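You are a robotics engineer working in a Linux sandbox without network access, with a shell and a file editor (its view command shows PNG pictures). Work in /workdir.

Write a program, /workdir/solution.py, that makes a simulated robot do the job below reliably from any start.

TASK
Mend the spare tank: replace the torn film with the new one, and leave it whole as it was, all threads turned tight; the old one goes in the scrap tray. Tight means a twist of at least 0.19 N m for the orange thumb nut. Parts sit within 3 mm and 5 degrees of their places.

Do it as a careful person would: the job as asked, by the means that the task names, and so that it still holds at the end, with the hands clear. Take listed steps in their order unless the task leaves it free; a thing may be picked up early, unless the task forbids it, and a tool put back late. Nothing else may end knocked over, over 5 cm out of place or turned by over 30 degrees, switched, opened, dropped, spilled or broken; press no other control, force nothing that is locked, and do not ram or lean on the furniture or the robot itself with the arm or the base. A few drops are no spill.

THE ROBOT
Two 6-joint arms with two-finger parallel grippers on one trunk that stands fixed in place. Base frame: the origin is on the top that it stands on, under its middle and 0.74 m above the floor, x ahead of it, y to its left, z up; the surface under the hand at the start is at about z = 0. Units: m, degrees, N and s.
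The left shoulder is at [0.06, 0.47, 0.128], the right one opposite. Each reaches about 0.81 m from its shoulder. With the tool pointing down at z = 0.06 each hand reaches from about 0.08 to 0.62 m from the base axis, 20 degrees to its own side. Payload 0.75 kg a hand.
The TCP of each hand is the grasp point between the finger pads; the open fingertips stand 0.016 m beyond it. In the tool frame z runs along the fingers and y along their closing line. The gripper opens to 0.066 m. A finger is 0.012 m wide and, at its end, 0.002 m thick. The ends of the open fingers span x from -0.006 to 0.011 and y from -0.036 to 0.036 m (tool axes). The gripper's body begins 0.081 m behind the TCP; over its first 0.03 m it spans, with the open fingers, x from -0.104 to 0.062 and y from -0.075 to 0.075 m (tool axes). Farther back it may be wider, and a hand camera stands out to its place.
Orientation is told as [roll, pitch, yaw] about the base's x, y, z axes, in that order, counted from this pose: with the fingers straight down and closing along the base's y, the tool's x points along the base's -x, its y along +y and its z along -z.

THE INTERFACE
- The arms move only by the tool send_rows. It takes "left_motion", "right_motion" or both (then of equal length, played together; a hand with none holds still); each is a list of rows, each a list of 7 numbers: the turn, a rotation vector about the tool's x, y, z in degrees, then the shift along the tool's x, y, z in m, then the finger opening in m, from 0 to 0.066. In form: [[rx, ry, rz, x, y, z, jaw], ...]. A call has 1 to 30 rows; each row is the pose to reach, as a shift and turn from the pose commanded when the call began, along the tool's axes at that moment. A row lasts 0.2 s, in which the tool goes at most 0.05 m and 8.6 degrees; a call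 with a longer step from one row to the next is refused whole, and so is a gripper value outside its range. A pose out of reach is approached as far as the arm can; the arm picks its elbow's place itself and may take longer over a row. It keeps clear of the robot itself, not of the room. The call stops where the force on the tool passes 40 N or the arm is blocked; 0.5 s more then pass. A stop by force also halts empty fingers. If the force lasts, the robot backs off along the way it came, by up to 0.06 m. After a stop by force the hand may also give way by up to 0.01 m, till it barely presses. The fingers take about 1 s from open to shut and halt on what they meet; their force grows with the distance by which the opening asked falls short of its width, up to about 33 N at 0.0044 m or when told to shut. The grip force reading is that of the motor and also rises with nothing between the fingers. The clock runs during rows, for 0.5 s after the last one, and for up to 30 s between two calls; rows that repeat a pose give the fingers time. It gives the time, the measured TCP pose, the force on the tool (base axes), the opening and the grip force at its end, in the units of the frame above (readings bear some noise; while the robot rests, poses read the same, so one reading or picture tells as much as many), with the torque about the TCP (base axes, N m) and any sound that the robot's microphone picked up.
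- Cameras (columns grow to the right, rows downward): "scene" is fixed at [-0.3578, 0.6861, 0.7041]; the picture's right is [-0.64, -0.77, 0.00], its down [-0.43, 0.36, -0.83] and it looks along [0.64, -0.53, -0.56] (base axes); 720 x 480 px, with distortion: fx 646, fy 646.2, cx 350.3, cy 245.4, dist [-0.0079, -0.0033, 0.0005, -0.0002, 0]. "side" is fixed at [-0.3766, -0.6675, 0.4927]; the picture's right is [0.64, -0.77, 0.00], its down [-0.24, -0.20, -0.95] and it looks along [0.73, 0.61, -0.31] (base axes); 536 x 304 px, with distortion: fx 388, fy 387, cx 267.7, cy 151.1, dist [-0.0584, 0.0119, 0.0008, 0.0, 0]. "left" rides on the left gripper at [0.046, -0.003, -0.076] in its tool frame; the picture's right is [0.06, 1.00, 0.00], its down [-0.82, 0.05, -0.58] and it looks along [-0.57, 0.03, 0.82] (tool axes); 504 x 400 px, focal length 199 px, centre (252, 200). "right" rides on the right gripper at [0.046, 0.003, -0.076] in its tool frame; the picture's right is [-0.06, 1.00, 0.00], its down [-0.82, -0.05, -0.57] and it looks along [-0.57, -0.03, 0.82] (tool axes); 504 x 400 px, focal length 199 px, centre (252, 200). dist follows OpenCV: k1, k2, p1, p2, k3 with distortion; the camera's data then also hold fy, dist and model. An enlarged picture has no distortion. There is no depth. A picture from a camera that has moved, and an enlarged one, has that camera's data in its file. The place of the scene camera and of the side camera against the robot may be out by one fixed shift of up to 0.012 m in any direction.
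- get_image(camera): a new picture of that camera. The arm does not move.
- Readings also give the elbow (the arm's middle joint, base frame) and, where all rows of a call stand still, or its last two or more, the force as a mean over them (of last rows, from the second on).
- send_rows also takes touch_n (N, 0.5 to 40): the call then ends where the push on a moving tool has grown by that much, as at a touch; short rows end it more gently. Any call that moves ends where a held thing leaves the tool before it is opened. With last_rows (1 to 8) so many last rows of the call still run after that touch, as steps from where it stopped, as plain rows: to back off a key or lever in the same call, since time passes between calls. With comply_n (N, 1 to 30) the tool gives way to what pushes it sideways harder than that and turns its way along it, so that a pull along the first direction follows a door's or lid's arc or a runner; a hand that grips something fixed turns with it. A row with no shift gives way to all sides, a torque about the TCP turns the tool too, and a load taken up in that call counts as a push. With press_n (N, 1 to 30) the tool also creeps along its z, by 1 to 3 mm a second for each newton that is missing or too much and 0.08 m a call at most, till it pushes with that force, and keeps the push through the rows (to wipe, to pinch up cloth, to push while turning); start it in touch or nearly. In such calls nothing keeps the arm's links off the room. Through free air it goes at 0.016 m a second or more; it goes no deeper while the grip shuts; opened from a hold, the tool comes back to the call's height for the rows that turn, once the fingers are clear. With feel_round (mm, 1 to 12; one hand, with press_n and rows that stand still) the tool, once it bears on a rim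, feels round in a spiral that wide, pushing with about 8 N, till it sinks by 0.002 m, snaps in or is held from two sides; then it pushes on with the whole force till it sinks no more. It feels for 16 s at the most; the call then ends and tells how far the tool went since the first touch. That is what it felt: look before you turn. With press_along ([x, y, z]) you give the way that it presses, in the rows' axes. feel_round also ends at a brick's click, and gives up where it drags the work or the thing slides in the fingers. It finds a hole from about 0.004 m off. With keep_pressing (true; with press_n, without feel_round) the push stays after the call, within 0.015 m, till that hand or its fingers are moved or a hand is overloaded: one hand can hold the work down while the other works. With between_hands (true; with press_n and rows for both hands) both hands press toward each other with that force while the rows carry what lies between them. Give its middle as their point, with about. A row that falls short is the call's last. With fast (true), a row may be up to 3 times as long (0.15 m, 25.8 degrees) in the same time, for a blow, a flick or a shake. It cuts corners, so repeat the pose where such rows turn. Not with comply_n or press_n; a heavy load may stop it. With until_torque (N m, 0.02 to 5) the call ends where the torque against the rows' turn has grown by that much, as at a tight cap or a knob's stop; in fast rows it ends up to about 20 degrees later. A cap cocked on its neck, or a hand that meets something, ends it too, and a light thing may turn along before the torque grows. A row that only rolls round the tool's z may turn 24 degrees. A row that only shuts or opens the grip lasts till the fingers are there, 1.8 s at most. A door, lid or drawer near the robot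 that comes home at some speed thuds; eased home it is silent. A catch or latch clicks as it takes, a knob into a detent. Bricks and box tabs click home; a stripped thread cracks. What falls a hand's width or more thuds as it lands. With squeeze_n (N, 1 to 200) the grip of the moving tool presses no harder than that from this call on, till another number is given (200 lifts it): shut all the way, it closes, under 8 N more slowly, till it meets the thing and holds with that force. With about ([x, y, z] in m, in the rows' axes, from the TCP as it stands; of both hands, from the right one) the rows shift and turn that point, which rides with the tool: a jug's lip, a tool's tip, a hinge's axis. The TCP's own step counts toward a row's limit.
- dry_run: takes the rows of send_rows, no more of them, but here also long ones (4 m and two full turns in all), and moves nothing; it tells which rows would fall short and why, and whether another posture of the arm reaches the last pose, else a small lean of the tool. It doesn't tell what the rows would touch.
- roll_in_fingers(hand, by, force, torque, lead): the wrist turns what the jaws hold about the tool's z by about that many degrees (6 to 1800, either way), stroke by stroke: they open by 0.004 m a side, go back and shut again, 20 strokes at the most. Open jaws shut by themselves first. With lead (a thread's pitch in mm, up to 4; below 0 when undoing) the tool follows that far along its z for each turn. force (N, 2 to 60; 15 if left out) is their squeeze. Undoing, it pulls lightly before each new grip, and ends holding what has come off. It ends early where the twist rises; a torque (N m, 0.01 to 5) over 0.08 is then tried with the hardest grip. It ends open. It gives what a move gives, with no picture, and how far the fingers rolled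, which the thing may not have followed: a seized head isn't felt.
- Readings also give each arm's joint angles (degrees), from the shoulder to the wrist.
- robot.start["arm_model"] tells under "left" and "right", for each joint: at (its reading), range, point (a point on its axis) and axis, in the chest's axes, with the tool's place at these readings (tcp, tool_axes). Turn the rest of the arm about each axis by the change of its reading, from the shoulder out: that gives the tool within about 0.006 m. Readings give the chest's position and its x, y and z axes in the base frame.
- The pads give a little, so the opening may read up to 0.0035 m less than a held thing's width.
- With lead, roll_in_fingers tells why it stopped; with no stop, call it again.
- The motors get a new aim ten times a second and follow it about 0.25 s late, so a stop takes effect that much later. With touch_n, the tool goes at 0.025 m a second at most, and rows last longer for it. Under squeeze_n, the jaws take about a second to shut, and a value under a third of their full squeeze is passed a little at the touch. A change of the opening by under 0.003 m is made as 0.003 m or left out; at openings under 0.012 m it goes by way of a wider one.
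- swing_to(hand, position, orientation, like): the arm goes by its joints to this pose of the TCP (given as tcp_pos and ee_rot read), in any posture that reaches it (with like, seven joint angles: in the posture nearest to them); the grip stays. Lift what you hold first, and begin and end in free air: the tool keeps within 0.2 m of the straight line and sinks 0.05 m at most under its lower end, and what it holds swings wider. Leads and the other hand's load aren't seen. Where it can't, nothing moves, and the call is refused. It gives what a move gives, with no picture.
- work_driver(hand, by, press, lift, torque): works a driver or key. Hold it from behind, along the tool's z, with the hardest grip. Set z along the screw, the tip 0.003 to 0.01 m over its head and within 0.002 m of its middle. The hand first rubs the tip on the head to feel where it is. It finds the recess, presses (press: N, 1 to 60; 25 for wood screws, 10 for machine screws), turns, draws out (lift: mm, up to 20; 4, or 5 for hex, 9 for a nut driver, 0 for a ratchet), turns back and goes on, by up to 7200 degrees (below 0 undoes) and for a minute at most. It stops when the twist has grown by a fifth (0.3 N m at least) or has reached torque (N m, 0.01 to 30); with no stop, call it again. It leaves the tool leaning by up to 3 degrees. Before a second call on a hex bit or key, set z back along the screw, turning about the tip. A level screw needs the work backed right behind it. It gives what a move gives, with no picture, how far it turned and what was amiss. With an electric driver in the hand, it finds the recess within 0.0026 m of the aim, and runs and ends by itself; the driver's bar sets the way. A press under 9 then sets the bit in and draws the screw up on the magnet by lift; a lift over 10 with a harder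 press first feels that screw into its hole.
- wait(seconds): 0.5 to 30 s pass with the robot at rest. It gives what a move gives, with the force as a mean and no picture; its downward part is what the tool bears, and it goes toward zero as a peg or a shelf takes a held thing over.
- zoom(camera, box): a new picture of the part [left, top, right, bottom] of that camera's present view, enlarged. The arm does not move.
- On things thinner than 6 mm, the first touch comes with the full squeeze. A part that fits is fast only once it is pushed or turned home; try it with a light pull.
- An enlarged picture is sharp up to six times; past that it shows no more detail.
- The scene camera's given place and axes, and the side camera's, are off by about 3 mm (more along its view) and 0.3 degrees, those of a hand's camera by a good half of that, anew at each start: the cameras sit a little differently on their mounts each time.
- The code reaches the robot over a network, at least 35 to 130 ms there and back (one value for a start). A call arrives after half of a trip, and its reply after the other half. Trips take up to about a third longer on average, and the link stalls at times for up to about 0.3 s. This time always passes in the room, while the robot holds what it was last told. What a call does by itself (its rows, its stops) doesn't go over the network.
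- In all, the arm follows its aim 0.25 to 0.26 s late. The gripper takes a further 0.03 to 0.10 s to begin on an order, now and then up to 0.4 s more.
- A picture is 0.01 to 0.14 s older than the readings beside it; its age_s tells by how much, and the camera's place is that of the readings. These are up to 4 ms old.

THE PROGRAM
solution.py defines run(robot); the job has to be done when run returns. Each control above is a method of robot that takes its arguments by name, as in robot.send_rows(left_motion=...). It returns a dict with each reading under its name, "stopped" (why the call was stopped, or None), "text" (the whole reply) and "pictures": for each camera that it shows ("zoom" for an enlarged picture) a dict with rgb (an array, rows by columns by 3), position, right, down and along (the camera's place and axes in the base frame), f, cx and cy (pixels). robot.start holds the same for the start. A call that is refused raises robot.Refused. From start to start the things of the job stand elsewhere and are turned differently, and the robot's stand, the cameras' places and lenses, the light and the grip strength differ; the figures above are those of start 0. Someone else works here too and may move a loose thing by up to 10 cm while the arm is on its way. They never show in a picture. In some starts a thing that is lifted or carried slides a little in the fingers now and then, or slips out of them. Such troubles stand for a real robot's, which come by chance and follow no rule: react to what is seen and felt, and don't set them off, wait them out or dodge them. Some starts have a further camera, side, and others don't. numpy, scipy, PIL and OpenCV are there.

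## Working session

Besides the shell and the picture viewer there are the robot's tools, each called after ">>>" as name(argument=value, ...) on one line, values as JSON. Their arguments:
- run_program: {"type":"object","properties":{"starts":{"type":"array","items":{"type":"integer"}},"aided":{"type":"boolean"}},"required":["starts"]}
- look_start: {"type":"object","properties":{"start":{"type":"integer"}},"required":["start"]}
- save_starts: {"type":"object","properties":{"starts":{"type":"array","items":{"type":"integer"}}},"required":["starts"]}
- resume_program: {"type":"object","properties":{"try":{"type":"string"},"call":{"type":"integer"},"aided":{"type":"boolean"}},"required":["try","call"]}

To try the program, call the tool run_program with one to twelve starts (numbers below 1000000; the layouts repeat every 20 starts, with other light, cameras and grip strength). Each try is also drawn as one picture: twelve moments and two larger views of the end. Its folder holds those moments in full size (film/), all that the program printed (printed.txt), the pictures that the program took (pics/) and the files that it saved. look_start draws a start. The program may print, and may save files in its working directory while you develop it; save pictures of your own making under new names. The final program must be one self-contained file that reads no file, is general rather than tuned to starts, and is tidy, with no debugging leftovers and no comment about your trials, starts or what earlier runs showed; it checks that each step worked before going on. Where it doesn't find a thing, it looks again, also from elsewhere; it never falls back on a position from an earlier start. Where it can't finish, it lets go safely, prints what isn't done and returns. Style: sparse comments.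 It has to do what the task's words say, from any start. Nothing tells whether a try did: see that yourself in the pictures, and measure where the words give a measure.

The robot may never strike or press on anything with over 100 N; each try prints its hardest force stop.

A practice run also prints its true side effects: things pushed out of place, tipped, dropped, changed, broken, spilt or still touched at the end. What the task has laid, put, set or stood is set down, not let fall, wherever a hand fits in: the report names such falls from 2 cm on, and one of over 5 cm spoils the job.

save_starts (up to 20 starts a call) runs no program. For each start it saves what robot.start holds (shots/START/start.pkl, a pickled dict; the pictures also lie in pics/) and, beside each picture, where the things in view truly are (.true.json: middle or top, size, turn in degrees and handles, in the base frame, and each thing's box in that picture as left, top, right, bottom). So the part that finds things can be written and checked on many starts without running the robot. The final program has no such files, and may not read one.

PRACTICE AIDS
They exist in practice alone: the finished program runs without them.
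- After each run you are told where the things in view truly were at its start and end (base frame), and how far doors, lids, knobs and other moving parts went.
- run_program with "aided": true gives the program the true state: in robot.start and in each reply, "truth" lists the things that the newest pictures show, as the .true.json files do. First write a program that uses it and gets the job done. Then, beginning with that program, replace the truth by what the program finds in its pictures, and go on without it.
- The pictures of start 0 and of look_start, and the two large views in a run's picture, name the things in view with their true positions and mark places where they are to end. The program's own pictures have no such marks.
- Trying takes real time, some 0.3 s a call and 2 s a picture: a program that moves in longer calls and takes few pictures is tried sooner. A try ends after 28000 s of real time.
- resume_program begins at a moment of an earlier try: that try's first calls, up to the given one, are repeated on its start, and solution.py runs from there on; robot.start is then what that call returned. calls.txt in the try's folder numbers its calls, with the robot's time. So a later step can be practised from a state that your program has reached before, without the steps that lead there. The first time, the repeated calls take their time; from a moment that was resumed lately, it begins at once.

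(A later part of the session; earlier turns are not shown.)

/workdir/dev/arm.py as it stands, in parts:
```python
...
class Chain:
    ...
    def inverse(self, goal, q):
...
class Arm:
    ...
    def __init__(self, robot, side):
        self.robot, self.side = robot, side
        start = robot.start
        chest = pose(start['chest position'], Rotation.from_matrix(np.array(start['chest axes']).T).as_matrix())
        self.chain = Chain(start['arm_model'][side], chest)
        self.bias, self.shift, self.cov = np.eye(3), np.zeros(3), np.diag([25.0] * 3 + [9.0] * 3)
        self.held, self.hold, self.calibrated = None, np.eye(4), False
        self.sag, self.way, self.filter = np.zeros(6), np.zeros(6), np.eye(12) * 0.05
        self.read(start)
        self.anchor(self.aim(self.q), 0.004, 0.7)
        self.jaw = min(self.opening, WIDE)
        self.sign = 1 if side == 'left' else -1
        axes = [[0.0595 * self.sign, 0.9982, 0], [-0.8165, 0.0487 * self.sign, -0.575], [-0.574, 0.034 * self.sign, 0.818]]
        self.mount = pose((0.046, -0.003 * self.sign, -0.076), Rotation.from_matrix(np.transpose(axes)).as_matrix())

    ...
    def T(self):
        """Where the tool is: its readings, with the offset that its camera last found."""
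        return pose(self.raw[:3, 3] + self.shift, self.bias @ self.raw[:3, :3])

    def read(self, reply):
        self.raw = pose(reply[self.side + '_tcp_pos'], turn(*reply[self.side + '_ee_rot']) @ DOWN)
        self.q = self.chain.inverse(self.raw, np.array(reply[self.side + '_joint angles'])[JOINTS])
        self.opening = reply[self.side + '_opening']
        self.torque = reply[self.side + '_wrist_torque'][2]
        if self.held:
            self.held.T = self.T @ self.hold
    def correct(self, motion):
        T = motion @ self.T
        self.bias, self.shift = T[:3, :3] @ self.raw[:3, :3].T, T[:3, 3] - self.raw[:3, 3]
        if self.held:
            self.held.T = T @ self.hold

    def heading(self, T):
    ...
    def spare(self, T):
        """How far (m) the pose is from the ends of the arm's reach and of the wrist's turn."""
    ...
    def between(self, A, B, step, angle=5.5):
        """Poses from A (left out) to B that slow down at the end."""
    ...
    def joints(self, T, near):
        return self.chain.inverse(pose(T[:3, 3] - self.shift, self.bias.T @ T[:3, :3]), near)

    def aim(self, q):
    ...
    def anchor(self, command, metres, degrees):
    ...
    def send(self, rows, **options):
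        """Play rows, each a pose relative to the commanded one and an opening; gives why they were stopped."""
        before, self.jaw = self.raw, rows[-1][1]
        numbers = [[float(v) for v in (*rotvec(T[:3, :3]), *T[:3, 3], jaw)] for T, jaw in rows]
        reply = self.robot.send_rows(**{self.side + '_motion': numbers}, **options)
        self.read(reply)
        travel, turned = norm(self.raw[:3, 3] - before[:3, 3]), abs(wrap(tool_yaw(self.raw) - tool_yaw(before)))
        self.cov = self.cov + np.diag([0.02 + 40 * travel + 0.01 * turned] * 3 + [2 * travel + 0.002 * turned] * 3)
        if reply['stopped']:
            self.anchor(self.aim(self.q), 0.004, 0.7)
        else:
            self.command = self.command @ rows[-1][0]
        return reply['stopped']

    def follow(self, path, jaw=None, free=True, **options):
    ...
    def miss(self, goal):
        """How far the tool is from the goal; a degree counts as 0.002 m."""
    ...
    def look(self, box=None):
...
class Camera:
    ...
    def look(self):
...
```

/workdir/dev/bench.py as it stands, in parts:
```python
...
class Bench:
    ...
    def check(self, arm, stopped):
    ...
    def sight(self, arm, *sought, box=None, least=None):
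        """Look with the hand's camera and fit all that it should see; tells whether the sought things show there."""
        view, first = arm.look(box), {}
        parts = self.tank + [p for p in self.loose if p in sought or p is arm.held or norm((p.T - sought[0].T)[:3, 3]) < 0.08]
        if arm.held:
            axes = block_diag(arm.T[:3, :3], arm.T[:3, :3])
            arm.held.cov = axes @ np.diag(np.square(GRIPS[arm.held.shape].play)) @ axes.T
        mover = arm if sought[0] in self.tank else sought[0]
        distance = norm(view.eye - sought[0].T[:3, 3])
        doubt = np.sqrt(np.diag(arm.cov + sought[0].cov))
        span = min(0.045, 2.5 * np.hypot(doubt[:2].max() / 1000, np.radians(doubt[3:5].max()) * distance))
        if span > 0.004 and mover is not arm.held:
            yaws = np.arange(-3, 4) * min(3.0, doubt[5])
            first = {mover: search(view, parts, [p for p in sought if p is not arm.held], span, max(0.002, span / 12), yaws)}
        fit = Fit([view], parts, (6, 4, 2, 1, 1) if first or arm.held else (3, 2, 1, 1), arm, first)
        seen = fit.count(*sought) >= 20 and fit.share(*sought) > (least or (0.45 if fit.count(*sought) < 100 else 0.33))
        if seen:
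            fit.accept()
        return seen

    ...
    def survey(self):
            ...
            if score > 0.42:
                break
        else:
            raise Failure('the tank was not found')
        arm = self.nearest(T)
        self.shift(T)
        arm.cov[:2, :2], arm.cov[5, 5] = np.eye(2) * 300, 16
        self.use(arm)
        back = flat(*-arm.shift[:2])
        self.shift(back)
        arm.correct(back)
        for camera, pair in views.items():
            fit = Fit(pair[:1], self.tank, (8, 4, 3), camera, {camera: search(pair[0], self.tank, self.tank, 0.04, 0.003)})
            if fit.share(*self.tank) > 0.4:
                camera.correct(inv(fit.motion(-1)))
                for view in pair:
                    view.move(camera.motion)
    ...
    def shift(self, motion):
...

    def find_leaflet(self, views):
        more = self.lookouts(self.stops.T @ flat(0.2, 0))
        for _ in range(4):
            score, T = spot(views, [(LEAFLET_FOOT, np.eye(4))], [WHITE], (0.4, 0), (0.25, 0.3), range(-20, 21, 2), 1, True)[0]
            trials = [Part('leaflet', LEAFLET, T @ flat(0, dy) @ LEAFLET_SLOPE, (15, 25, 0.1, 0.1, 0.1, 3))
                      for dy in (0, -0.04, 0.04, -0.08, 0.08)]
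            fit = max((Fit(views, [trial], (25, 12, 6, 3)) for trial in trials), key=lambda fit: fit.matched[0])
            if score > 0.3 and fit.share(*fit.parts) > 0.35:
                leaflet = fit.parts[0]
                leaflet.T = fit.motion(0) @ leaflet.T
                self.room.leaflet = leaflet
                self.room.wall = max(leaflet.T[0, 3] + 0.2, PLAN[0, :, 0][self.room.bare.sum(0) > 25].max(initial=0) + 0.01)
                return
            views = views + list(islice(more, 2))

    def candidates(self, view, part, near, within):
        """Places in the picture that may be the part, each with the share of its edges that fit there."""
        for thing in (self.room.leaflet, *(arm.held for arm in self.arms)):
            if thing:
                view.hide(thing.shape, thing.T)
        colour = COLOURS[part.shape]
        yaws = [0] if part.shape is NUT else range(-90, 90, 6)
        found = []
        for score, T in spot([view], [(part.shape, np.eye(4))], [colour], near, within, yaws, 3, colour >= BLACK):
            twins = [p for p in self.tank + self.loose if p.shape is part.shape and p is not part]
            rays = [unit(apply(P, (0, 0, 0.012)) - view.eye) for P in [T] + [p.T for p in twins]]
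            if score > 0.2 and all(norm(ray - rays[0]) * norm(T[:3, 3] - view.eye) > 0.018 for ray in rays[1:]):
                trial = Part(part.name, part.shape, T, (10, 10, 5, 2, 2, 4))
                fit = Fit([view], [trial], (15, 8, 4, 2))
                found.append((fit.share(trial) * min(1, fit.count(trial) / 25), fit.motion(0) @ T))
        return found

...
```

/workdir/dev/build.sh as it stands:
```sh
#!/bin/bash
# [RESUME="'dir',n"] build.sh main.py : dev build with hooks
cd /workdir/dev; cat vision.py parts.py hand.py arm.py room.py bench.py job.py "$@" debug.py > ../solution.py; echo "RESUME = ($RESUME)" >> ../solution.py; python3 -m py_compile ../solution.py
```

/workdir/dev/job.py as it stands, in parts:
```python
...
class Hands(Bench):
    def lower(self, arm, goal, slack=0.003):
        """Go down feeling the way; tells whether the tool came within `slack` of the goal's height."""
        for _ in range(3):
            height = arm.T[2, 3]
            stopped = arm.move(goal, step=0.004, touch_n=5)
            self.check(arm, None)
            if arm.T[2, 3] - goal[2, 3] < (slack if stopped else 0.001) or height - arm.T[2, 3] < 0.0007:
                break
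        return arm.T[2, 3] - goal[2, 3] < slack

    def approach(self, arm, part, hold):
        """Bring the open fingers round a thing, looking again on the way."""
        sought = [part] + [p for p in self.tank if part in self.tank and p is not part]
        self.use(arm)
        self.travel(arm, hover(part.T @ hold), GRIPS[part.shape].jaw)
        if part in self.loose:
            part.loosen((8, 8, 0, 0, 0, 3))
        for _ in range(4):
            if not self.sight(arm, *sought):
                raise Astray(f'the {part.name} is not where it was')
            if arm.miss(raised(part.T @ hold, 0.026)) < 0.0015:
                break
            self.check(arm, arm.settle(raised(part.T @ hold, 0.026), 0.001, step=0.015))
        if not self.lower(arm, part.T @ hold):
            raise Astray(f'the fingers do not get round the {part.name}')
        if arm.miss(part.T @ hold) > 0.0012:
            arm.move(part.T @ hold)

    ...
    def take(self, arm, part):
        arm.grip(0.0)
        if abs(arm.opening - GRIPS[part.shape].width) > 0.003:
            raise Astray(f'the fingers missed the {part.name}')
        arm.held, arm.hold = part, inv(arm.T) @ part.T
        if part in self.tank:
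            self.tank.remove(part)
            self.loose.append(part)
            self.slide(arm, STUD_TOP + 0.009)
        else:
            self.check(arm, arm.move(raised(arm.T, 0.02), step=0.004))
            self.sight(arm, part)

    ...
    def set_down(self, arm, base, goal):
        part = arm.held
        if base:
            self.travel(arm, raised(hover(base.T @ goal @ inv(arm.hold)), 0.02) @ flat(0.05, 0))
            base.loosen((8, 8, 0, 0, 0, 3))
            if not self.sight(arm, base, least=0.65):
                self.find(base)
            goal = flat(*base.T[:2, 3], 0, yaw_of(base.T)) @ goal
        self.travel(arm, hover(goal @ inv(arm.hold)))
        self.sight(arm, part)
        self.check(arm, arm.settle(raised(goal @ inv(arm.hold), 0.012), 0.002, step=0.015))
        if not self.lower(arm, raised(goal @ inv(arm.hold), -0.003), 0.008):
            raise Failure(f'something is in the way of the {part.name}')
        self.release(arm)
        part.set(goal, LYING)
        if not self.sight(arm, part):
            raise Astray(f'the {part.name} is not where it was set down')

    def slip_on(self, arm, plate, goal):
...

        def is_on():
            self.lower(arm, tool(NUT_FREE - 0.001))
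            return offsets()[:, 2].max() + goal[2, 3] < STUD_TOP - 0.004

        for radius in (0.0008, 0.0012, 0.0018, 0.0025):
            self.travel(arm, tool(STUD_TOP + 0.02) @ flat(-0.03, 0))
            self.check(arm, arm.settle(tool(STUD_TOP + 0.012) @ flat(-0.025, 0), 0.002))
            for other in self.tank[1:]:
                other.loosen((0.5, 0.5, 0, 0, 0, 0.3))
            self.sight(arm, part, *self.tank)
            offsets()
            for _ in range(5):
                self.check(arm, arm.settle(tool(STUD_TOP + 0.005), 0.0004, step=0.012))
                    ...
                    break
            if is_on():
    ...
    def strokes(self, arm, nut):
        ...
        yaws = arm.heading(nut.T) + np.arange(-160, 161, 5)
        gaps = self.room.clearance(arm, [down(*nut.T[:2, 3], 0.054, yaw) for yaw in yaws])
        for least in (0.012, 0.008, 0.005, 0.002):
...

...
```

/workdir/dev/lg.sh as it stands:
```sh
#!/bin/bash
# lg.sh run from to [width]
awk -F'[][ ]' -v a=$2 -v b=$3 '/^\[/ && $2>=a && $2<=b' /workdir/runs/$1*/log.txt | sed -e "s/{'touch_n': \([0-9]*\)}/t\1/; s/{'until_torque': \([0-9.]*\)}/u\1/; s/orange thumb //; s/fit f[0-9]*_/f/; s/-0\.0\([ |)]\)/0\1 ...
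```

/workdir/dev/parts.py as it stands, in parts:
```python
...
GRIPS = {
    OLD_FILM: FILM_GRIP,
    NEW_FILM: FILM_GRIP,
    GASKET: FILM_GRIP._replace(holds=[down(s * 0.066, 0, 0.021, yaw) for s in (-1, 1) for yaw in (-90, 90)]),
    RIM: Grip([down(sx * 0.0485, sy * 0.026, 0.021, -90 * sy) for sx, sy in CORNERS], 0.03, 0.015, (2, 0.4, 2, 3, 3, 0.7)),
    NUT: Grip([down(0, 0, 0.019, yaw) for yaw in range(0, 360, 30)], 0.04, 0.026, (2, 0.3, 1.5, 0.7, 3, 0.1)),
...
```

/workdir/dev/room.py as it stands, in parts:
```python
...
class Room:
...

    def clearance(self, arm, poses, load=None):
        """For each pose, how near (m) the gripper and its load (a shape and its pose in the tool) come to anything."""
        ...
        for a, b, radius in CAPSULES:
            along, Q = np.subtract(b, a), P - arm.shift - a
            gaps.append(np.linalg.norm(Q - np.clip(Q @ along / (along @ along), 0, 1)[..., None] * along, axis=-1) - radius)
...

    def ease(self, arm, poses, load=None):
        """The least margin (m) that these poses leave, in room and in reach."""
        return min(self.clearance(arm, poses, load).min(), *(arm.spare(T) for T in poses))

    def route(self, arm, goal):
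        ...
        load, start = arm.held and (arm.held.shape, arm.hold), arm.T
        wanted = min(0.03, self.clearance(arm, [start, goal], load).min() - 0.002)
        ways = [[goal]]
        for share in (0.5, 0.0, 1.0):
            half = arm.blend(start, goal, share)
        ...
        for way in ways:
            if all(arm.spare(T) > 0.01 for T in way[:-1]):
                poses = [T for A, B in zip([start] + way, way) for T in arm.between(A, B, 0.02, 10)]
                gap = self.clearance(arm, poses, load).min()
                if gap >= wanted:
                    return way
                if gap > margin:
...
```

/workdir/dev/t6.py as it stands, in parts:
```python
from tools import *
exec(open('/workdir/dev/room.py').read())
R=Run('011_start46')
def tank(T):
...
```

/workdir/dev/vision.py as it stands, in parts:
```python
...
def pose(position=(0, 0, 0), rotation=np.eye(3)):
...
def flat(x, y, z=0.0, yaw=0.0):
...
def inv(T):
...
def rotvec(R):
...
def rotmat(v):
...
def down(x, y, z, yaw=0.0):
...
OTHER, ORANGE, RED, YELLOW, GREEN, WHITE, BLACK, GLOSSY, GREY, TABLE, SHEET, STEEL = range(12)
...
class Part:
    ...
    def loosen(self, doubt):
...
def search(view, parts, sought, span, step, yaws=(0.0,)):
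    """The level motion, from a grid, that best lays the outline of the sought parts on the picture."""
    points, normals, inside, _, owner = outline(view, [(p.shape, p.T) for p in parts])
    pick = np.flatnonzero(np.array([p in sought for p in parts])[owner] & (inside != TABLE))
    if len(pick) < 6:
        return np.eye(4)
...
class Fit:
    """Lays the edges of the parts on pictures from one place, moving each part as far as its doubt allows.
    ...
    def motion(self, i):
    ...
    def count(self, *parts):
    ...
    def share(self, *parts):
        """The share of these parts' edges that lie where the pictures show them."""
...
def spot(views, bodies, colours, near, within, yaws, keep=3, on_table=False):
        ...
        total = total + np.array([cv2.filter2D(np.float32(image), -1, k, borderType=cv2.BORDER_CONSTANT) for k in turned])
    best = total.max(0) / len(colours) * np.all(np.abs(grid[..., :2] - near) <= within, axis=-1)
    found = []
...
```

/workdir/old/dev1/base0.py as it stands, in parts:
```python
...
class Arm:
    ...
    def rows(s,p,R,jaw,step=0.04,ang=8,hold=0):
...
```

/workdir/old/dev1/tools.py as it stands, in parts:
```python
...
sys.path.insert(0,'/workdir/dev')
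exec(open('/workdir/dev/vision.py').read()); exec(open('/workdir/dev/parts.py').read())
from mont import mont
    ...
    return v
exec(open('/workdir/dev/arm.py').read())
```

View /tmp/a.jpg

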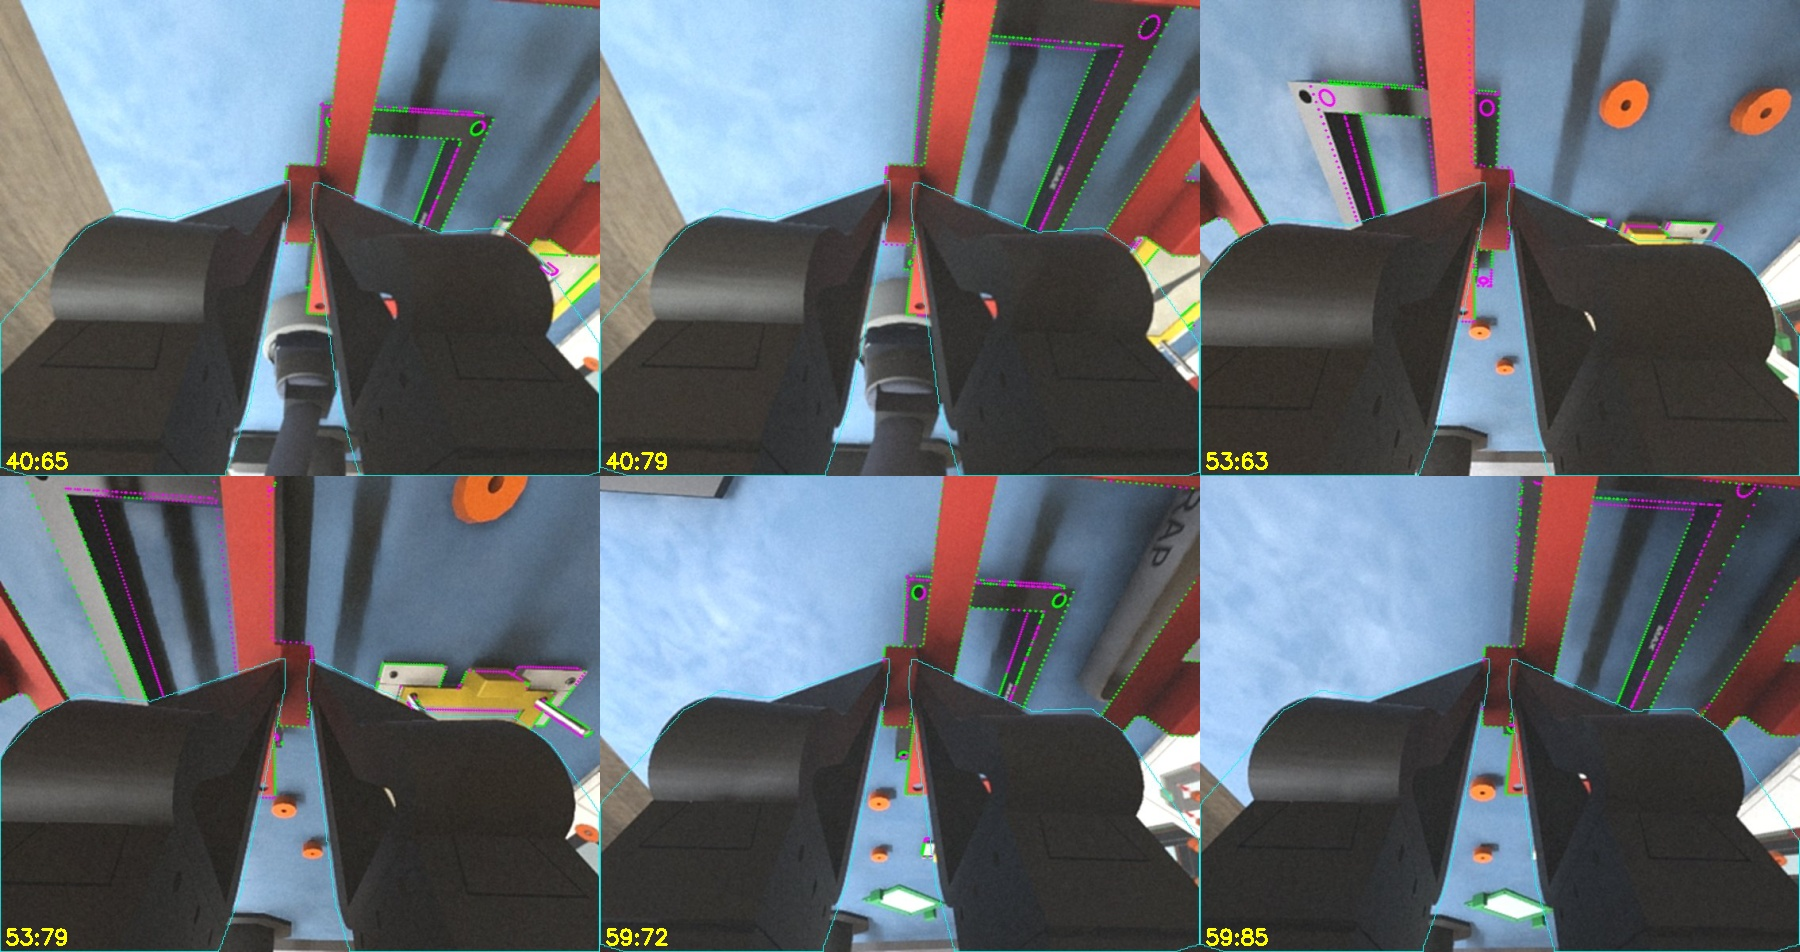

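```bash
cd /workdir; dev/lg.sh 016_start53 192 219 200 | grep -v "candid"
```

```text
[192 486s] f060 sight<approach stop 54/96 plat 32/60 torn 28/101 gask 153/230 arm [-0.34 1.19 2.65 -1.04 -0.49 -0.03]
[193 488s] send l 5 [354.8 115.9 64.1] [-3.0 -0.5 -87.5] F [-0.7 0.2 -0.3] Tz 0.05 op 29.7 0.1 settle<approach
[194 489s] send l 3 [354.8 116.8 61.8] [-2.8 -0.5 -87.1] F [3.0 -2.6 -1.0] Tz -0.03 op 29.7 0 settle<approach
[195 490s] send l 3 [354.9 117.6 62.3] [-2.8 -0.5 -87.0] F [3.0 -2.0 -0.1] Tz -0.03 op 29.7 0.1 settle<approach
[196 490s] f061 sight<approach stop 47/77 plat 18/61 torn 17/95 gask 109/185 arm [0.83 -0.01 -0.27 0.01 0.02 0.18]
[197 494s] send l 9 t5 [355. 118.3 37.8] [-2.6 -0.5 -86.9] F [0.3 -0.3 1.0] Tz 0.03 op 29.7 0.1 lower<approach
[198 495s] send l 3 t5 [356. 118.4 36.2] [-2.8 -0.7 -86.9] F [-2.0 1.8 0.7] Tz -0.01 op 29.7 0.2 lower<approach
[199 496s] send l 2 [356.5 118.4 36.2] [-2.7 -0.7 -87.0] F [-2.0 2.4 0.3] Tz 0.02 op 12.0 33.1 grip<take
[199 496s] TRUTH red gasket (290 111 21 y-90 t0)
[199 496s] TRUTH torn film (290 111 18 y-90 t0)
[200 501s] send l 18 t8 [357.4 118.7 78.7] [-2.7 -0.6 -86.9] F [0.6 0.4 -2.2] Tz -0.01 op 12.0 32.7 slide<take
[200 501s] TRUTH red gasket (292 111 63 y-90 t0)
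[200 501s] TRUTH torn film (291 111 18 y-90 t0)
[200 501s] TRUTH steel bottom plate (290 111 24 y-90 t0)
[201 501s] f062 sight<slide stop 40/43 torn 93/140 gask 64/141 (291.3 113.9 53.6|-0.3 -0.9 0.7) arm [0.3 -1.12 -1.08 -0.04 -0.06 -0.19]
[202 503s] send l 4 [358. 118.3 92.5] [-2.8 -0.5 -86.9] F [0.4 0.2 -2.3] Tz -0.02 op 12.0 32.8 rise<travel
[202 503s] TRUTH red gasket (292 110 77 y-89 t0)
[203 506s] send l 11 [159.6 276.7 116.5] [-3.2 -1.0 -88.3] F [1.6 -2.2 0.1] Tz -0.04 op 12.0 33.1 travel<set_down
[203 506s] TRUTH red gasket (96 271 102 y-91 t1)
[204 506s] f063 sight<set_down stop 28/49 torn 8/28 rim 217/545 (101.2 227.1 0|0.1 0 -0.9) gask 64/145 (93.1 274.6 93.0|-0.9 -0.3 -0.3) arm [0.94 -0.66 1.88 0.08 0.26 0.08]
[206 506s] TRUTH red gasket (95 271 102 y-91 t1)
[209 511s] send l 7 [263.4 208.3 119.5] [-3.1 -0.1 -86.4] F [-1.7 1.0 -0.8] Tz 0.05 op 12.0 33.8 travel<confirm
[209 511s] TRUTH red gasket (199 201 105 y-89 t0)
[211 514s] send l 9 [87.1 262.8 123.7] [-2.5 -0.9 -88.1] F [1.4 -2.0 0.6] Tz -0.04 op 12.0 33.3 travel<confirm
[211 514s] TRUTH red gasket (22 254 109 y-91 t2)
[213 516s] send l 5 [155.3 235.1 90.6] [-3.5 -0.1 -88.4] F [-1.4 1.3 -1.3] Tz 0.02 op 12.0 33.1 travel<set_down
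[213 516s] TRUTH red gasket (90 229 76 y-91 t1)
[214 516s] TRUTH red gasket (91 229 77 y-91 t1)
[214 516s] f079 sight<set_down stop 58/95 plat 38/78 torn 25/88 rim 178/355 (89.9 232.2 -1.4|1.5 0.8 -1.4) gask 67/145 (88.8 233.5 67.4|0.0 -0.2 -0.3) arm [0.26 -2.17 -1. 0.05 0.83 0.92]
[215 518s] send l 5 [156.9 231.2 53.9] [-4.5 0.1 -88.0] F [-0.4 -0.7 0.4] Tz 0.04 op 12.0 32.9 settle<set_down
[215 518s] TRUTH red gasket (91 226 41 y-91 t2)
[216 520s] send l 6 t5 [157. 231. 43.7] [-4.5 0 -87.8] F [0.8 -1.6 2.0] Tz 0.05 op 12.0 33.0 STOP row 5 lower<set_down
[216 520s] TRUTH red gasket (91 225 31 y-91 t2)
[217 521s] send l 2 [157. 230.7 43.7] [-4.5 -0.1 -87.8] F [0.0 -0.8 0.1] Tz -0.03 op 28.0 0 grip<release
[217 521s] TRUTH red gasket (90 225 29 y-91 t0)
[218 523s] send l 6 [158.5 230.2 81.7] [-4.0 -0.9 -87.5] F [0.1 0 -1.5] Tz -0.01 op 28.0 0.1 release<set_down
[219 523s] f080 sight<set_down stop 88/104 plat 0/18 torn 12/62 rim 0/130 gask 152/167 (90.0 232.3 20.0|0.1 0 -1.2) arm [-0.25 -0.9 0.13 0.82 -0.44 -0.46]
[219 523s] STEP putting the torn film in the scrap tray
```

```bash
cd /workdir; cp -r dev old/dev_016; python3 - <<'E'
def sub(p, pairs):
    s=open(p).read()
    for a,b in pairs:
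        assert s.count(a)==1,(p,a,s.count(a))
        s=s.replace(a,b)
    open(p,'w').write(s)
sub('dev/arm.py',[
("""        \"\"\"Where the tool is: its readings, with the offset that its camera last found.\"\"\"
        return pose(self.raw[:3, 3] + self.shift, self.bias @ self.raw[:3, :3])
""","""        \"\"\"Where the tool is: its readings, with the offset that its camera last found.\"\"\"
        return self.offset(self.raw, self.bias)

    def offset(self, T, bias):
        \"\"\"The pose shifted and turned on the spot by a bias, which swings round with the shoulder.\"\"\"
        H = flat(0, 0, 0, self.heading(T))
        bias = H @ bias @ inv(H)
        return pose(T[:3, 3] + bias[:3, 3], bias[:3, :3] @ T[:3, :3])
"""),
("self.bias, self.shift, self.cov = np.eye(3), np.zeros(3), np.diag","self.bias, self.cov = np.eye(4), np.diag"),
("""        T = motion @ self.T
        self.bias, self.shift = T[:3, :3] @ self.raw[:3, :3].T, T[:3, 3] - self.raw[:3, 3]
""","""        T, H = motion @ self.T, flat(0, 0, 0, self.heading(self.raw))
        self.bias = inv(H) @ pose(T[:3, 3] - self.raw[:3, 3], T[:3, :3] @ self.raw[:3, :3].T) @ H
"""),
("return self.chain.inverse(pose(T[:3, 3] - self.shift, self.bias.T @ T[:3, :3]), near)","return self.chain.inverse(self.offset(T, pose(-self.bias[:3, 3], self.bias[:3, :3].T)), near)"),
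("""        if reply['stopped']:
            self.anchor(self.aim(self.q), 0.004, 0.7)
        else:
            self.command = self.command @ rows[-1][0]
        return reply['stopped']
""","""        stopped = reply['stopped'] or ('out of reach' if 'out of reach' in reply['text'] else None)
        if stopped:
            self.anchor(self.aim(self.q), 0.004, 0.7)
        else:
            self.command = self.command @ pose(numbers[-1][3:6], rotmat(numbers[-1][:3]))
        return stopped
"""),
])
sub('dev/room.py',[
("P - arm.shift - a","P - a"),
("""    def clearance(self, arm, poses, load=None):""","""    def clearance(self, poses, load=None):"""),
("min(self.clearance(arm, poses, load).min(), *","min(self.clearance(poses, load).min(), *"),
("self.clearance(arm, [start, goal], load)","self.clearance([start, goal], load)"),
("""            if all(arm.spare(T) > 0.01 for T in way[:-1]):
                poses = [T for A, B in zip([start] + way, way) for T in arm.between(A, B, 0.02, 10)]
                gap = self.clearance(arm, poses, load).min()
""","""            poses = [T for A, B in zip([start] + way, way) for T in arm.between(A, B, 0.02, 10)]
            if all(arm.spare(T) > reach for T in poses):
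                gap = self.clearance(poses, load).min()
"""),
("""        ways = [[goal]]
""","""        reach = min(0.01, arm.spare(start), arm.spare(goal)) - 0.005
        ways = [[goal]]
"""),
])
sub('dev/vision.py',[
("best = total.max(0) / len(colours) * np.all","best = total.max(0) / (len(colours) + on_table) * np.all"),
("""    pick = np.flatnonzero(np.array([p in sought for p in parts])[owner] & (inside != TABLE))
""","""    pick = np.flatnonzero(np.array([p in sought for p in parts])[owner] & ((inside != TABLE) | (len(sought) == 1)))
"""),
])
sub('dev/bench.py',[
("back = flat(*-arm.shift[:2])","back = flat(*(arm.raw - arm.T)[:2, 3])"),
("if score > 0.3 and fit.share(*fit.parts) > 0.35:","if score > 0.15 and fit.share(*fit.parts) > 0.35:"),
("""        fit = Fit([view], parts, (6, 4, 2, 1, 1) if first or arm.held else (3, 2, 1, 1), arm, first)
""","""        reaches = (6, 4, 2, 1, 1) if firsts[1:] or arm.held else (3, 2, 1, 1)
        fit = max((Fit([view], parts, reaches, arm, first) for first in firsts), key=lambda fit: fit.matched.sum())
"""),
("view, first = arm.look(box), {}","view, firsts = arm.look(box), [{}]"),
("""            first = {mover: search(view, parts, [p for p in sought if p is not arm.held], span, max(0.002, span / 12), yaws)}
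""","""            firsts.append({mover: search(view, parts, [p for p in sought if p is not arm.held], span, max(0.002, span / 12), yaws)})
"""),
("found.append((fit.share(trial) * min(1, fit.count(trial) / 25), fit.motion(0) @ T))","found.append((fit.share(trial) * min(1, fit.count(trial) / 25) * min(1, 2 * score), fit.motion(0) @ T))"),
("""    def find_leaflet(self, views):""","""    def disturb(self):
        \"\"\"Allow for the play of the tank in its stops and of its layers on the studs.\"\"\"
        for part in self.tank[1:]:
            part.loosen((0.6, 0.6, 0, 0, 0, 0.4))

    def find_leaflet(self, views):"""),
])
sub('dev/job.py',[
("""        arm.held, arm.hold = part, inv(arm.T) @ part.T
        if part in self.tank:
            self.tank.remove(part)
""","""        # The shut fingers square and centre what they hold.
        hold = min(GRIPS[part.shape].holds, key=lambda hold: arm.miss(part.T @ hold))
        error = inv(arm.T) @ part.T @ hold
        arm.held, arm.hold = part, pose(error[:3, 3] * (1, 0, 1), rotmat(rotvec(error[:3, :3]) * (1, 1, 0))) @ inv(hold)
        if part in self.tank:
            self.tank.remove(part)
"""),
("""            self.check(arm, None)
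            self.sight(arm, part, *self.tank)
""","""            self.check(arm, None)
            self.disturb()
            self.sight(arm, part, *self.tank)
"""),
("""            part.loosen((8, 8, 0, 0, 0, 3))
        for _ in range(4):""","""            part.loosen((8, 8, 0, 0, 0, 3))
        else:
            self.disturb()
        for _ in range(4):"""),
("if not self.sight(arm, base, least=0.65):","if not self.sight(arm, base, least=0.42):"),
("""            for other in self.tank[1:]:
                other.loosen((0.5, 0.5, 0, 0, 0, 0.3))
""","""            self.disturb()
"""),
("self.room.clearance(arm, [down(*nut.T","self.room.clearance([down(*nut.T"),
])
E
grep -n "shift\b" dev/arm.py dev/room.py dev/bench.py dev/job.py; dev/build.sh && echo ok
```

```text
dev/bench.py:127:        self.shift(T)
dev/bench.py:131:        self.shift(back)
dev/bench.py:143:    def shift(self, motion):
ok
```

>>> run_program(starts=[40,46,53,59], aided=true)

```text
start 40: the program ran to its end; ended at 1263 s after 683 calls; force stops 0; side effects: none; picture: runs/017_start40/film.png
truly, at the start (base frame, m): new film middle [0.47, -0.322, 0.01], turned 95.0 degrees; red gasket middle [0.24, 0.06, 0.021], turned -90.0 degrees; black tank rim middle [0.24, 0.06, 0.025], turned -90.0 degrees; orange thumb nut middle [0.191, 0.136, 0.042], turned -90.0 degrees; orange thumb nut middle [0.192, -0.015, 0.042], turned -90.0 degrees; orange thumb nut middle [0.288, 0.136, 0.042], turned -90.0 degrees; orange thumb nut middle [0.289, -0.015, 0.042], turned -90.0 degrees; torn film middle [0.24, 0.06, 0.018], turned -90.0 degrees; scrap top [0.365, 0.43, 0.004], turned -90.0 degrees; leaflet middle [0.449, 0.053, 0.133], turned -87.0 degrees; steel bottom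 plate middle [0.24, 0.06, 0.024], turned -90.0 degrees; scrap tray middle [0.365, 0.43, 0.015], turned -90.0 degrees; wooden rest middle [0.35, -0.28, 0.004], turned -90.0 degrees
truly, at the end (base frame, m): new film middle [0.24, 0.059, 0.018], turned 90.0 degrees; red gasket middle [0.24, 0.061, 0.021], turned -90.0 degrees; black tank rim middle [0.241, 0.06, 0.025], turned -90.0 degrees; orange thumb nut middle [0.192, 0.135, 0.042], turned -31.0 degrees; orange thumb nut middle [0.191, -0.016, 0.042], turned -14.0 degrees; orange thumb nut middle [0.289, 0.135, 0.042], turned 1.0 degrees; orange thumb nut middle [0.288, -0.016, 0.042], turned -28.0 degrees; torn film middle [0.367, 0.431, 0.014], turned -89.0 degrees; scrap top [0.365, 0.43, 0.004], turned -90.0 degrees; wooden rest middle [0.35, -0.28, 0.004], turned -90.0 degrees; scrap tray middle [0.365, 0.43, 0.015], turned -90.0 degrees; steel bottom plate middle [0.24, 0.06, 0.024], turned -90.0 degrees; leaflet middle [0.449, 0.053, 0.133], turned -87.0 degrees

start 46: the program ran to its end; ended at 625 s after 277 calls; force stops 0; side effects: none; picture: runs/017_start46/film.png
truly, at the start (base frame, m): new film middle [0.049, -0.204, 0.01], turned 10.0 degrees; red gasket middle [0.14, 0.06, 0.021], turned -90.0 degrees; black tank rim middle [0.14, 0.06, 0.025], turned -90.0 degrees; orange thumb nut middle [0.091, 0.136, 0.042], turned -90.0 degrees; orange thumb nut middle [0.091, -0.015, 0.042], turned -90.0 degrees; orange thumb nut middle [0.188, 0.136, 0.042], turned -90.0 degrees; orange thumb nut middle [0.188, -0.015, 0.042], turned -90.0 degrees; torn film middle [0.14, 0.06, 0.018], turned -90.0 degrees; scrap top [0.265, 0.43, 0.004], turned -90.0 degrees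; leaflet middle [0.393, 0.063, 0.133], turned -93.0 degrees; scrap tray middle [0.265, 0.43, 0.015], turned -90.0 degrees; steel bottom plate middle [0.14, 0.06, 0.024], turned -90.0 degrees; wooden rest middle [0.25, -0.28, 0.004], turned -90.0 degrees
truly, at the end (base frame, m): new film middle [0.049, -0.204, 0.01], turned 10.0 degrees; red gasket middle [-0.06, 0.173, 0.029], turned -91.0 degrees; black tank rim middle [-0.058, 0.172, 0.01], turned -90.0 degrees; orange thumb nut middle [0.093, 0.233, 0.008], turned -47.0 degrees; orange thumb nut middle [0.191, -0.114, 0.008], turned -73.0 degrees; orange thumb nut middle [0.187, 0.233, 0.008], turned -31.0 degrees; orange thumb nut middle [0.325, -0.264, 0.008], turned -41.0 degrees; torn film middle [0.14, 0.061, 0.018], turned -90.0 degrees; scrap top [0.265, 0.43, 0.004], turned -90.0 degrees; wooden rest middle [0.25, -0.28, 0.004], turned -90.0 degrees; scrap tray middle [0.265, 0.43, 0.015], turned -90.0 degrees; leaflet middle [0.393, 0.063, 0.133], turned -93.0 degrees
<run_path>.Failure: the tray was not found

start 53: the program ran to its end; ended at 181 s after 57 calls; force stops 0; side effects: none; picture: runs/017_start53/film.png
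truly, at the start (base frame, m): new film middle [0.418, -0.237, 0.018], turned 143.0 degrees; red gasket middle [0.29, 0.11, 0.021], turned -90.0 degrees; black tank rim middle [0.29, 0.11, 0.025], turned -90.0 degrees; orange thumb nut middle [0.241, 0.186, 0.042], turned -90.0 degrees; orange thumb nut middle [0.241, 0.035, 0.042], turned -90.0 degrees; orange thumb nut middle [0.338, 0.186, 0.042], turned -90.0 degrees; orange thumb nut middle [0.338, 0.035, 0.042], turned -90.0 degrees; torn film middle [0.29, 0.11, 0.018], turned -90.0 degrees; scrap top [0.415, 0.48, 0.004], turned -90.0 degrees; steel bottom plate middle [0.29, 0.11, 0.024], turned -90.0 degrees; leaflet middle [0.55, 0.111, 0.133], turned -92.0 degrees; wooden rest middle [0.4, -0.23, 0.004], turned -90.0 degrees; scrap tray middle [0.415, 0.48, 0.015], turned -90.0 degrees
truly, at the end (base frame, m): new film middle [0.418, -0.237, 0.018], turned 143.0 degrees; red gasket middle [0.29, 0.111, 0.021], turned -90.0 degrees; black tank rim middle [0.29, 0.111, 0.025], turned -90.0 degrees; orange thumb nut middle [0.241, 0.186, 0.042], turned -90.0 degrees; orange thumb nut middle [0.241, 0.036, 0.048], turned -32.0 degrees; orange thumb nut middle [0.338, 0.186, 0.042], turned -90.0 degrees; orange thumb nut middle [0.338, 0.035, 0.042], turned -90.0 degrees; torn film middle [0.29, 0.111, 0.018], turned -90.0 degrees; scrap top [0.415, 0.48, 0.004], turned -90.0 degrees; steel bottom plate middle [0.29, 0.111, 0.024], turned -90.0 degrees; leaflet middle [0.55, 0.111, 0.133], turned -92.0 degrees; wooden rest middle [0.4, -0.23, 0.004], turned -90.0 degrees
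<run_path>.Failure: a nut does not come loose

start 59: the program ran to its end; ended at 1288 s after 718 calls; force stops 0; side effects: none; picture: runs/017_start59/film.png
truly, at the start (base frame, m): new film middle [0.252, -0.32, 0.01], turned -46.0 degrees; red gasket middle [0.34, 0.01, 0.021], turned -90.0 degrees; black tank rim middle [0.34, 0.01, 0.025], turned -90.0 degrees; orange thumb nut middle [0.291, 0.086, 0.042], turned -90.0 degrees; orange thumb nut middle [0.291, -0.065, 0.042], turned -90.0 degrees; orange thumb nut middle [0.388, 0.086, 0.042], turned -90.0 degrees; orange thumb nut middle [0.388, -0.065, 0.042], turned -90.0 degrees; torn film middle [0.34, 0.01, 0.018], turned -90.0 degrees; scrap top [0.465, 0.38, 0.004], turned -90.0 degrees; steel bottom plate middle [0.34, 0.01, 0.024], turned -90.0 degrees; wooden rest middle [0.45, -0.33, 0.004], turned -90.0 degrees; leaflet middle [0.602, 0.01, 0.133], turned -92.0 degrees; scrap tray middle [0.465, 0.38, 0.015], turned -90.0 degrees
truly, at the end (base frame, m): new film middle [0.34, 0.01, 0.018], turned -90.0 degrees; red gasket middle [0.34, 0.01, 0.021], turned -91.0 degrees; black tank rim middle [0.34, 0.009, 0.025], turned -90.0 degrees; orange thumb nut middle [0.291, 0.085, 0.042], turned -52.0 degrees; orange thumb nut middle [0.291, -0.066, 0.042], turned -9.0 degrees; orange thumb nut middle [0.388, 0.085, 0.042], turned 14.0 degrees; orange thumb nut middle [0.388, -0.066, 0.042], turned -28.0 degrees; torn film middle [0.466, 0.378, 0.014], turned -91.0 degrees; scrap top [0.465, 0.38, 0.004], turned -90.0 degrees; wooden rest middle [0.45, -0.33, 0.004], turned -90.0 degrees; scrap tray middle [0.465, 0.38, 0.015], turned -90.0 degrees; steel bottom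 plate middle [0.34, 0.01, 0.024], turned -90.0 degrees
```

View /workdir/runs/017_start40/film.png

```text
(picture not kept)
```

```bash
cd /workdir; for s in 40 59; do grep -E "STEP|TWISTS|SEATED|Trying|real time" runs/017_start$s/log.txt | cut -c1-200; cat runs/017_start$s/printed.txt; done
```

```text
[0 0s] STEP finding the parts
[23 35s] STEP taking the nuts off
[144 425s] STEP taking the rim off
[175 464s] STEP taking the gasket off
[198 496s] STEP putting the torn film in the scrap tray
[224 534s] STEP laying the new film
[275 597s] SEATED True [0.0756 -0.2361 -0.387 -0.0752]
[275 597s] STEP putting the gasket back
[316 650s] SEATED True [-0.2326 -0.6067 0.111 0.4851]
[316 650s] STEP putting the rim back
[353 696s] SEATED True [-0.5283 -0.847 -0.5037 -0.185 ]
[353 696s] STEP tightening the nuts
[388 737s] SEATED True [0.2481]
[422 818s] TWISTS [0.23 0.26 0.26 0.34 0.4]
[456 862s] SEATED True [0.2325]
[493 956s] TWISTS [0.26 0.33 0.35]
[542 1016s] SEATED True [0.2081]
[595 1097s] TWISTS [0.06 0.07 0.1 0.04 0.06 0.07 0.09 0.08 0.03 0.08 0.05 0.07 0.06 0.06 0.06 0.05 0.04]
[611 1136s] TWISTS [0.25 0.23 0.29 0.34 0.36]
[638 1168s] SEATED True [0.0599]
[679 1253s] TWISTS [0.22 0.28 0.36 0.4]
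[681 1256s] STEP clearing the hands
[683 1263s] real time 1721 cpu 85
[0 0s] STEP finding the parts
[18 24s] STEP taking the nuts off
[148 426s] STEP taking the rim off
[181 465s] STEP taking the gasket off
[212 508s] STEP putting the torn film in the scrap tray
[238 546s] STEP laying the new film
[281 600s] SEATED True [0.0363 -0.1681 1.0639 1.2683]
[281 600s] STEP putting the gasket back
[317 648s] SEATED True [-0.8558 -0.5859 -0.0825 -0.3524]
[317 648s] STEP putting the rim back
[383 725s] SEATED True [-0.0618 -0.1855 -0.0271 0.0966]
[383 725s] STEP tightening the nuts
[427 776s] SEATED True [0.3547]
[474 858s] TWISTS [0.0 0.06 0.05 0.09 0.05 0.09 0.04 0.09 0.05 0.03 0.07 0.07 0.07 0.02 0.02 0.05 0.04]
[486 884s] TWISTS [0.21 0.26 0.29 0.38]
[527 934s] SEATED True [0.2225]
[561 1012s] TWISTS [0.34 0.35]
[595 1055s] SEATED True [-0.0139]
[634 1145s] TWISTS [0.25 0.27 0.24 0.28 0.34 0.35]
[674 1190s] SEATED True [-0.0566]
[715 1280s] TWISTS [0.07 0.07 0.06 0.1 0.08 0.09 0.11 0.24 0.23 0.27 0.26 0.39]
[717 1283s] STEP clearing the hands
[718 1288s] real time 1829 cpu 80
```

```bash
cd /workdir; dev/lg.sh 017_start53 19 60 215 | grep -v "spin<unscrew" | head -50
```

```text
[19 29s] f021 <genexpr><sight stop 131/140 torn 55/59 gask 46/52 rim 202/443 nut 51/51 nut 52/52 nut 33/34 nut 54/55 arm [-1.04 -0.7 3.94 1.73 0.74 -0.97]
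[19 29s] f022 <genexpr><sight stop 131/140 torn 55/59 gask 47/52 rim 202/443 nut 51/51 nut 52/52 nut 33/34 nut 54/55 arm [-1.04 -0.7 3.94 1.73 0.74 -0.97]
[20 32s] send r 5 [298.1 41.1 124.2] [-0.3 1.4 -0.8] F [-3.3 -4.1 -0.1] Tz 0.04 op 66.0 0 travel<use
[21 32s] f023 <genexpr><sight stop 56/63 torn 59/128 gask 30/94 rim 167/375 nut 37/38 nut 55/55 nut 21/21 nut 15/15 arm [-0.8 -0.09 -0.13 0.14 -0.04 -0.14]
[21 32s] f024 <genexpr><sight stop 56/63 torn 59/128 gask 30/94 rim 167/375 nut 37/38 nut 55/55 nut 21/21 nut 15/15 arm [-0.8 -0.09 -0.13 0.14 -0.04 -0.14]
[22 37s] send r 13 [424.2 -229.7 228.3] [0.8 1.4 -39.3] F [0.6 -0.3 -1.3] Tz 0.04 op 66.0 0.1 travel<confirm
[23 37s] f025 candidates<confirm new 699/702 (419.4 -236.0 6.7|0.1 -0.4 52.5) arm 
[23 37s] f026 candidates<confirm new 202/683 (482.4 -284.2 6.7|0.4 0.1 52.5) arm 
[23 37s] f027 candidates<confirm new 145/485 (478.4 -157.8 0.8|0.0 0.1 52.5) arm 
[23 37s] STEP taking the nuts off
[24 40s] send r 11 [198.4 -351.3 234.1] [2.3 -0.6 -1.6] F [2.2 1.4 0.9] Tz -0.08 op 66.0 0.1 travel<park
[25 47s] send l 30 [235.4 86.4 111.9] [-2.6 -3.0 -158.1] F [-1.5 3.0 0.1] Tz 0.04 op 40.0 0 travel<approach
[26 49s] send l 7 [242.9 40.5 93. ] [-0.9 -3.5 176.0] F [-1.8 3.7 -1.1] Tz 0.06 op 40.0 0.1 travel<approach
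[27 49s] f028 <genexpr><sight stop 60/68 torn 61/90 gask 23/33 rim 199/285 nut 47/50 nut 37/38 arm [1. 2.51 -0.01 -0.16 0.25 -0.09]
[27 49s] f029 <genexpr><sight stop 60/68 torn 61/90 gask 23/33 rim 199/285 nut 47/50 nut 37/38 arm [1. 2.51 0. -0.16 0.25 -0.09]
[28 51s] send l 3 [244.1 42. 81.6] [-0.6 -3.6 175.3] F [0.7 -0.2 0.7] Tz 0.02 op 40.0 0 settle<approach
[29 52s] send l 3 [243.3 42.3 82.4] [-0.3 -3.8 175.4] F [1.8 -3.5 -0.5] Tz -0.04 op 40.0 0 settle<approach
[30 52s] f030 <genexpr><sight stop 57/65 torn 53/77 gask 13/22 rim 197/252 nut 50/52 nut 18/19 arm [0.01 -0.12 -0.03 -0.04 0.04 0.04]
[31 56s] send l 9 t5 [241.6 42.8 56.6] [-0.3 -3.7 175.5] F [1.3 -0.5 1.4] Tz 0 op 40.0 0 lower<approach
[32 57s] send l 3 [242.1 41.9 54.9] [-0.2 -3.6 175.5] F [0.7 1.2 0.9] Tz -0.01 op 40.0 0 approach<unscrew
[33 63s] TRUTH nut (242 186 42 y-90 t0) (241 35 43 y132 t0) (339 186 42 y-90 t0) (338 35 42 y-90 t0)
[34 68s] TRUTH nut (242 186 42 y-90 t0) (241 35 44 y-3 t0) (339 186 42 y-90 t0) (338 35 42 y-90 t0)
[35 74s] TRUTH nut (242 186 42 y-90 t0) (241 35 44 y-138 t0) (339 186 42 y-90 t0) (338 35 42 y-90 t0)
[36 80s] TRUTH nut (242 186 42 y-90 t0) (241 35 45 y79 t0) (339 186 42 y-90 t0) (338 35 42 y-90 t0)
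[37 86s] TRUTH nut (241 186 42 y-90 t0) (241 35 45 y-52 t0) (338 186 42 y-90 t0) (338 35 42 y-90 t0)
[38 92s] TRUTH nut (241 186 42 y-90 t0) (241 35 46 y168 t0) (338 186 42 y-90 t0) (338 35 42 y-90 t0)
[39 98s] TRUTH nut (241 186 42 y-90 t0) (241 35 47 y46 t0) (338 186 42 y-90 t0) (338 35 42 y-90 t0)
[40 104s] TRUTH nut (241 186 42 y-90 t0) (241 35 47 y-85 t0) (338 186 42 y-90 t0) (338 35 42 y-90 t0)
[41 110s] TRUTH nut (241 186 42 y-90 t0) (241 35 48 y137 t0) (338 186 42 y-90 t0) (338 35 42 y-90 t0)
[42 116s] TRUTH red gasket (290 111 21 y-90 t0)
[42 116s] TRUTH black tank rim (290 111 25 y-90 t0)
[42 116s] TRUTH nut (241 186 42 y-90 t0) (241 35 48 y5 t0) (338 186 42 y-90 t0) (338 35 42 y-90 t0)
[42 116s] TRUTH torn film (290 111 18 y-90 t0)
[42 116s] TRUTH steel bottom plate (290 111 24 y-90 t0)
[43 122s] TRUTH nut (241 186 42 y-90 t0) (241 35 48 y-128 t0) (338 186 42 y-90 t0) (338 35 42 y-90 t0)
[44 122s] f031 <genexpr><sight stop 14/23 torn 6/52 gask 0/25 rim 57/99 nut 45/53 (241.6 39.8 40.0|0.0 0 0) arm [-0.25 0.42 0.92 -0.16 -0.08 0.19]
[44 122s] f032 <genexpr><sight stop 14/23 torn 6/52 gask 0/25 rim 55/99 nut 45/53 (241.6 39.8 40.0|0.0 0 0) arm [-0.25 0.42 0.91 -0.16 -0.08 0.19]
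[44 122s] NUT height 0.03995712664461722
[45 128s] TRUTH nut (241 186 42 y-90 t0) (241 35 48 y101 t0) (338 186 42 y-90 t0) (338 35 42 y-90 t0)
[46 134s] TRUTH nut (241 186 42 y-90 t0) (241 35 48 y-35 t0) (338 186 42 y-90 t0) (338 35 42 y-90 t0)
[47 140s] TRUTH nut (241 186 42 y-90 t0) (241 36 48 y-164 t0) (338 186 42 y-90 t0) (338 35 42 y-90 t0)
[48 140s] f033 <genexpr><sight stop 14/24 torn 6/37 gask 0/26 rim 56/100 nut 49/53 (241.5 40.0 40.0|0.0 0 0) arm [0.1 0.05 -0.06 -0.11 -0.06 0.14]
[48 140s] NUT height 0.03999889363568415
[49 146s] TRUTH nut (241 186 42 y-90 t0) (241 35 48 y57 t0) (338 186 42 y-90 t0) (338 35 42 y-90 t0)
[50 152s] TRUTH nut (241 186 42 y-90 t0) (241 35 48 y-76 t0) (338 186 42 y-90 t0) (338 35 42 y-90 t0)
[50 152s] TRUTH steel bottom plate (290 110 24 y-90 t0)
[51 157s] TRUTH red gasket (290 110 21 y-90 t0)
[51 157s] TRUTH black tank rim (290 110 25 y-90 t0)
[51 157s] TRUTH nut (241 186 42 y-90 t0) (241 36 48 y149 t0) (338 186 42 y-90 t0) (338 35 42 y-90 t0)
[51 157s] TRUTH torn film (290 110 18 y-90 t0)
```

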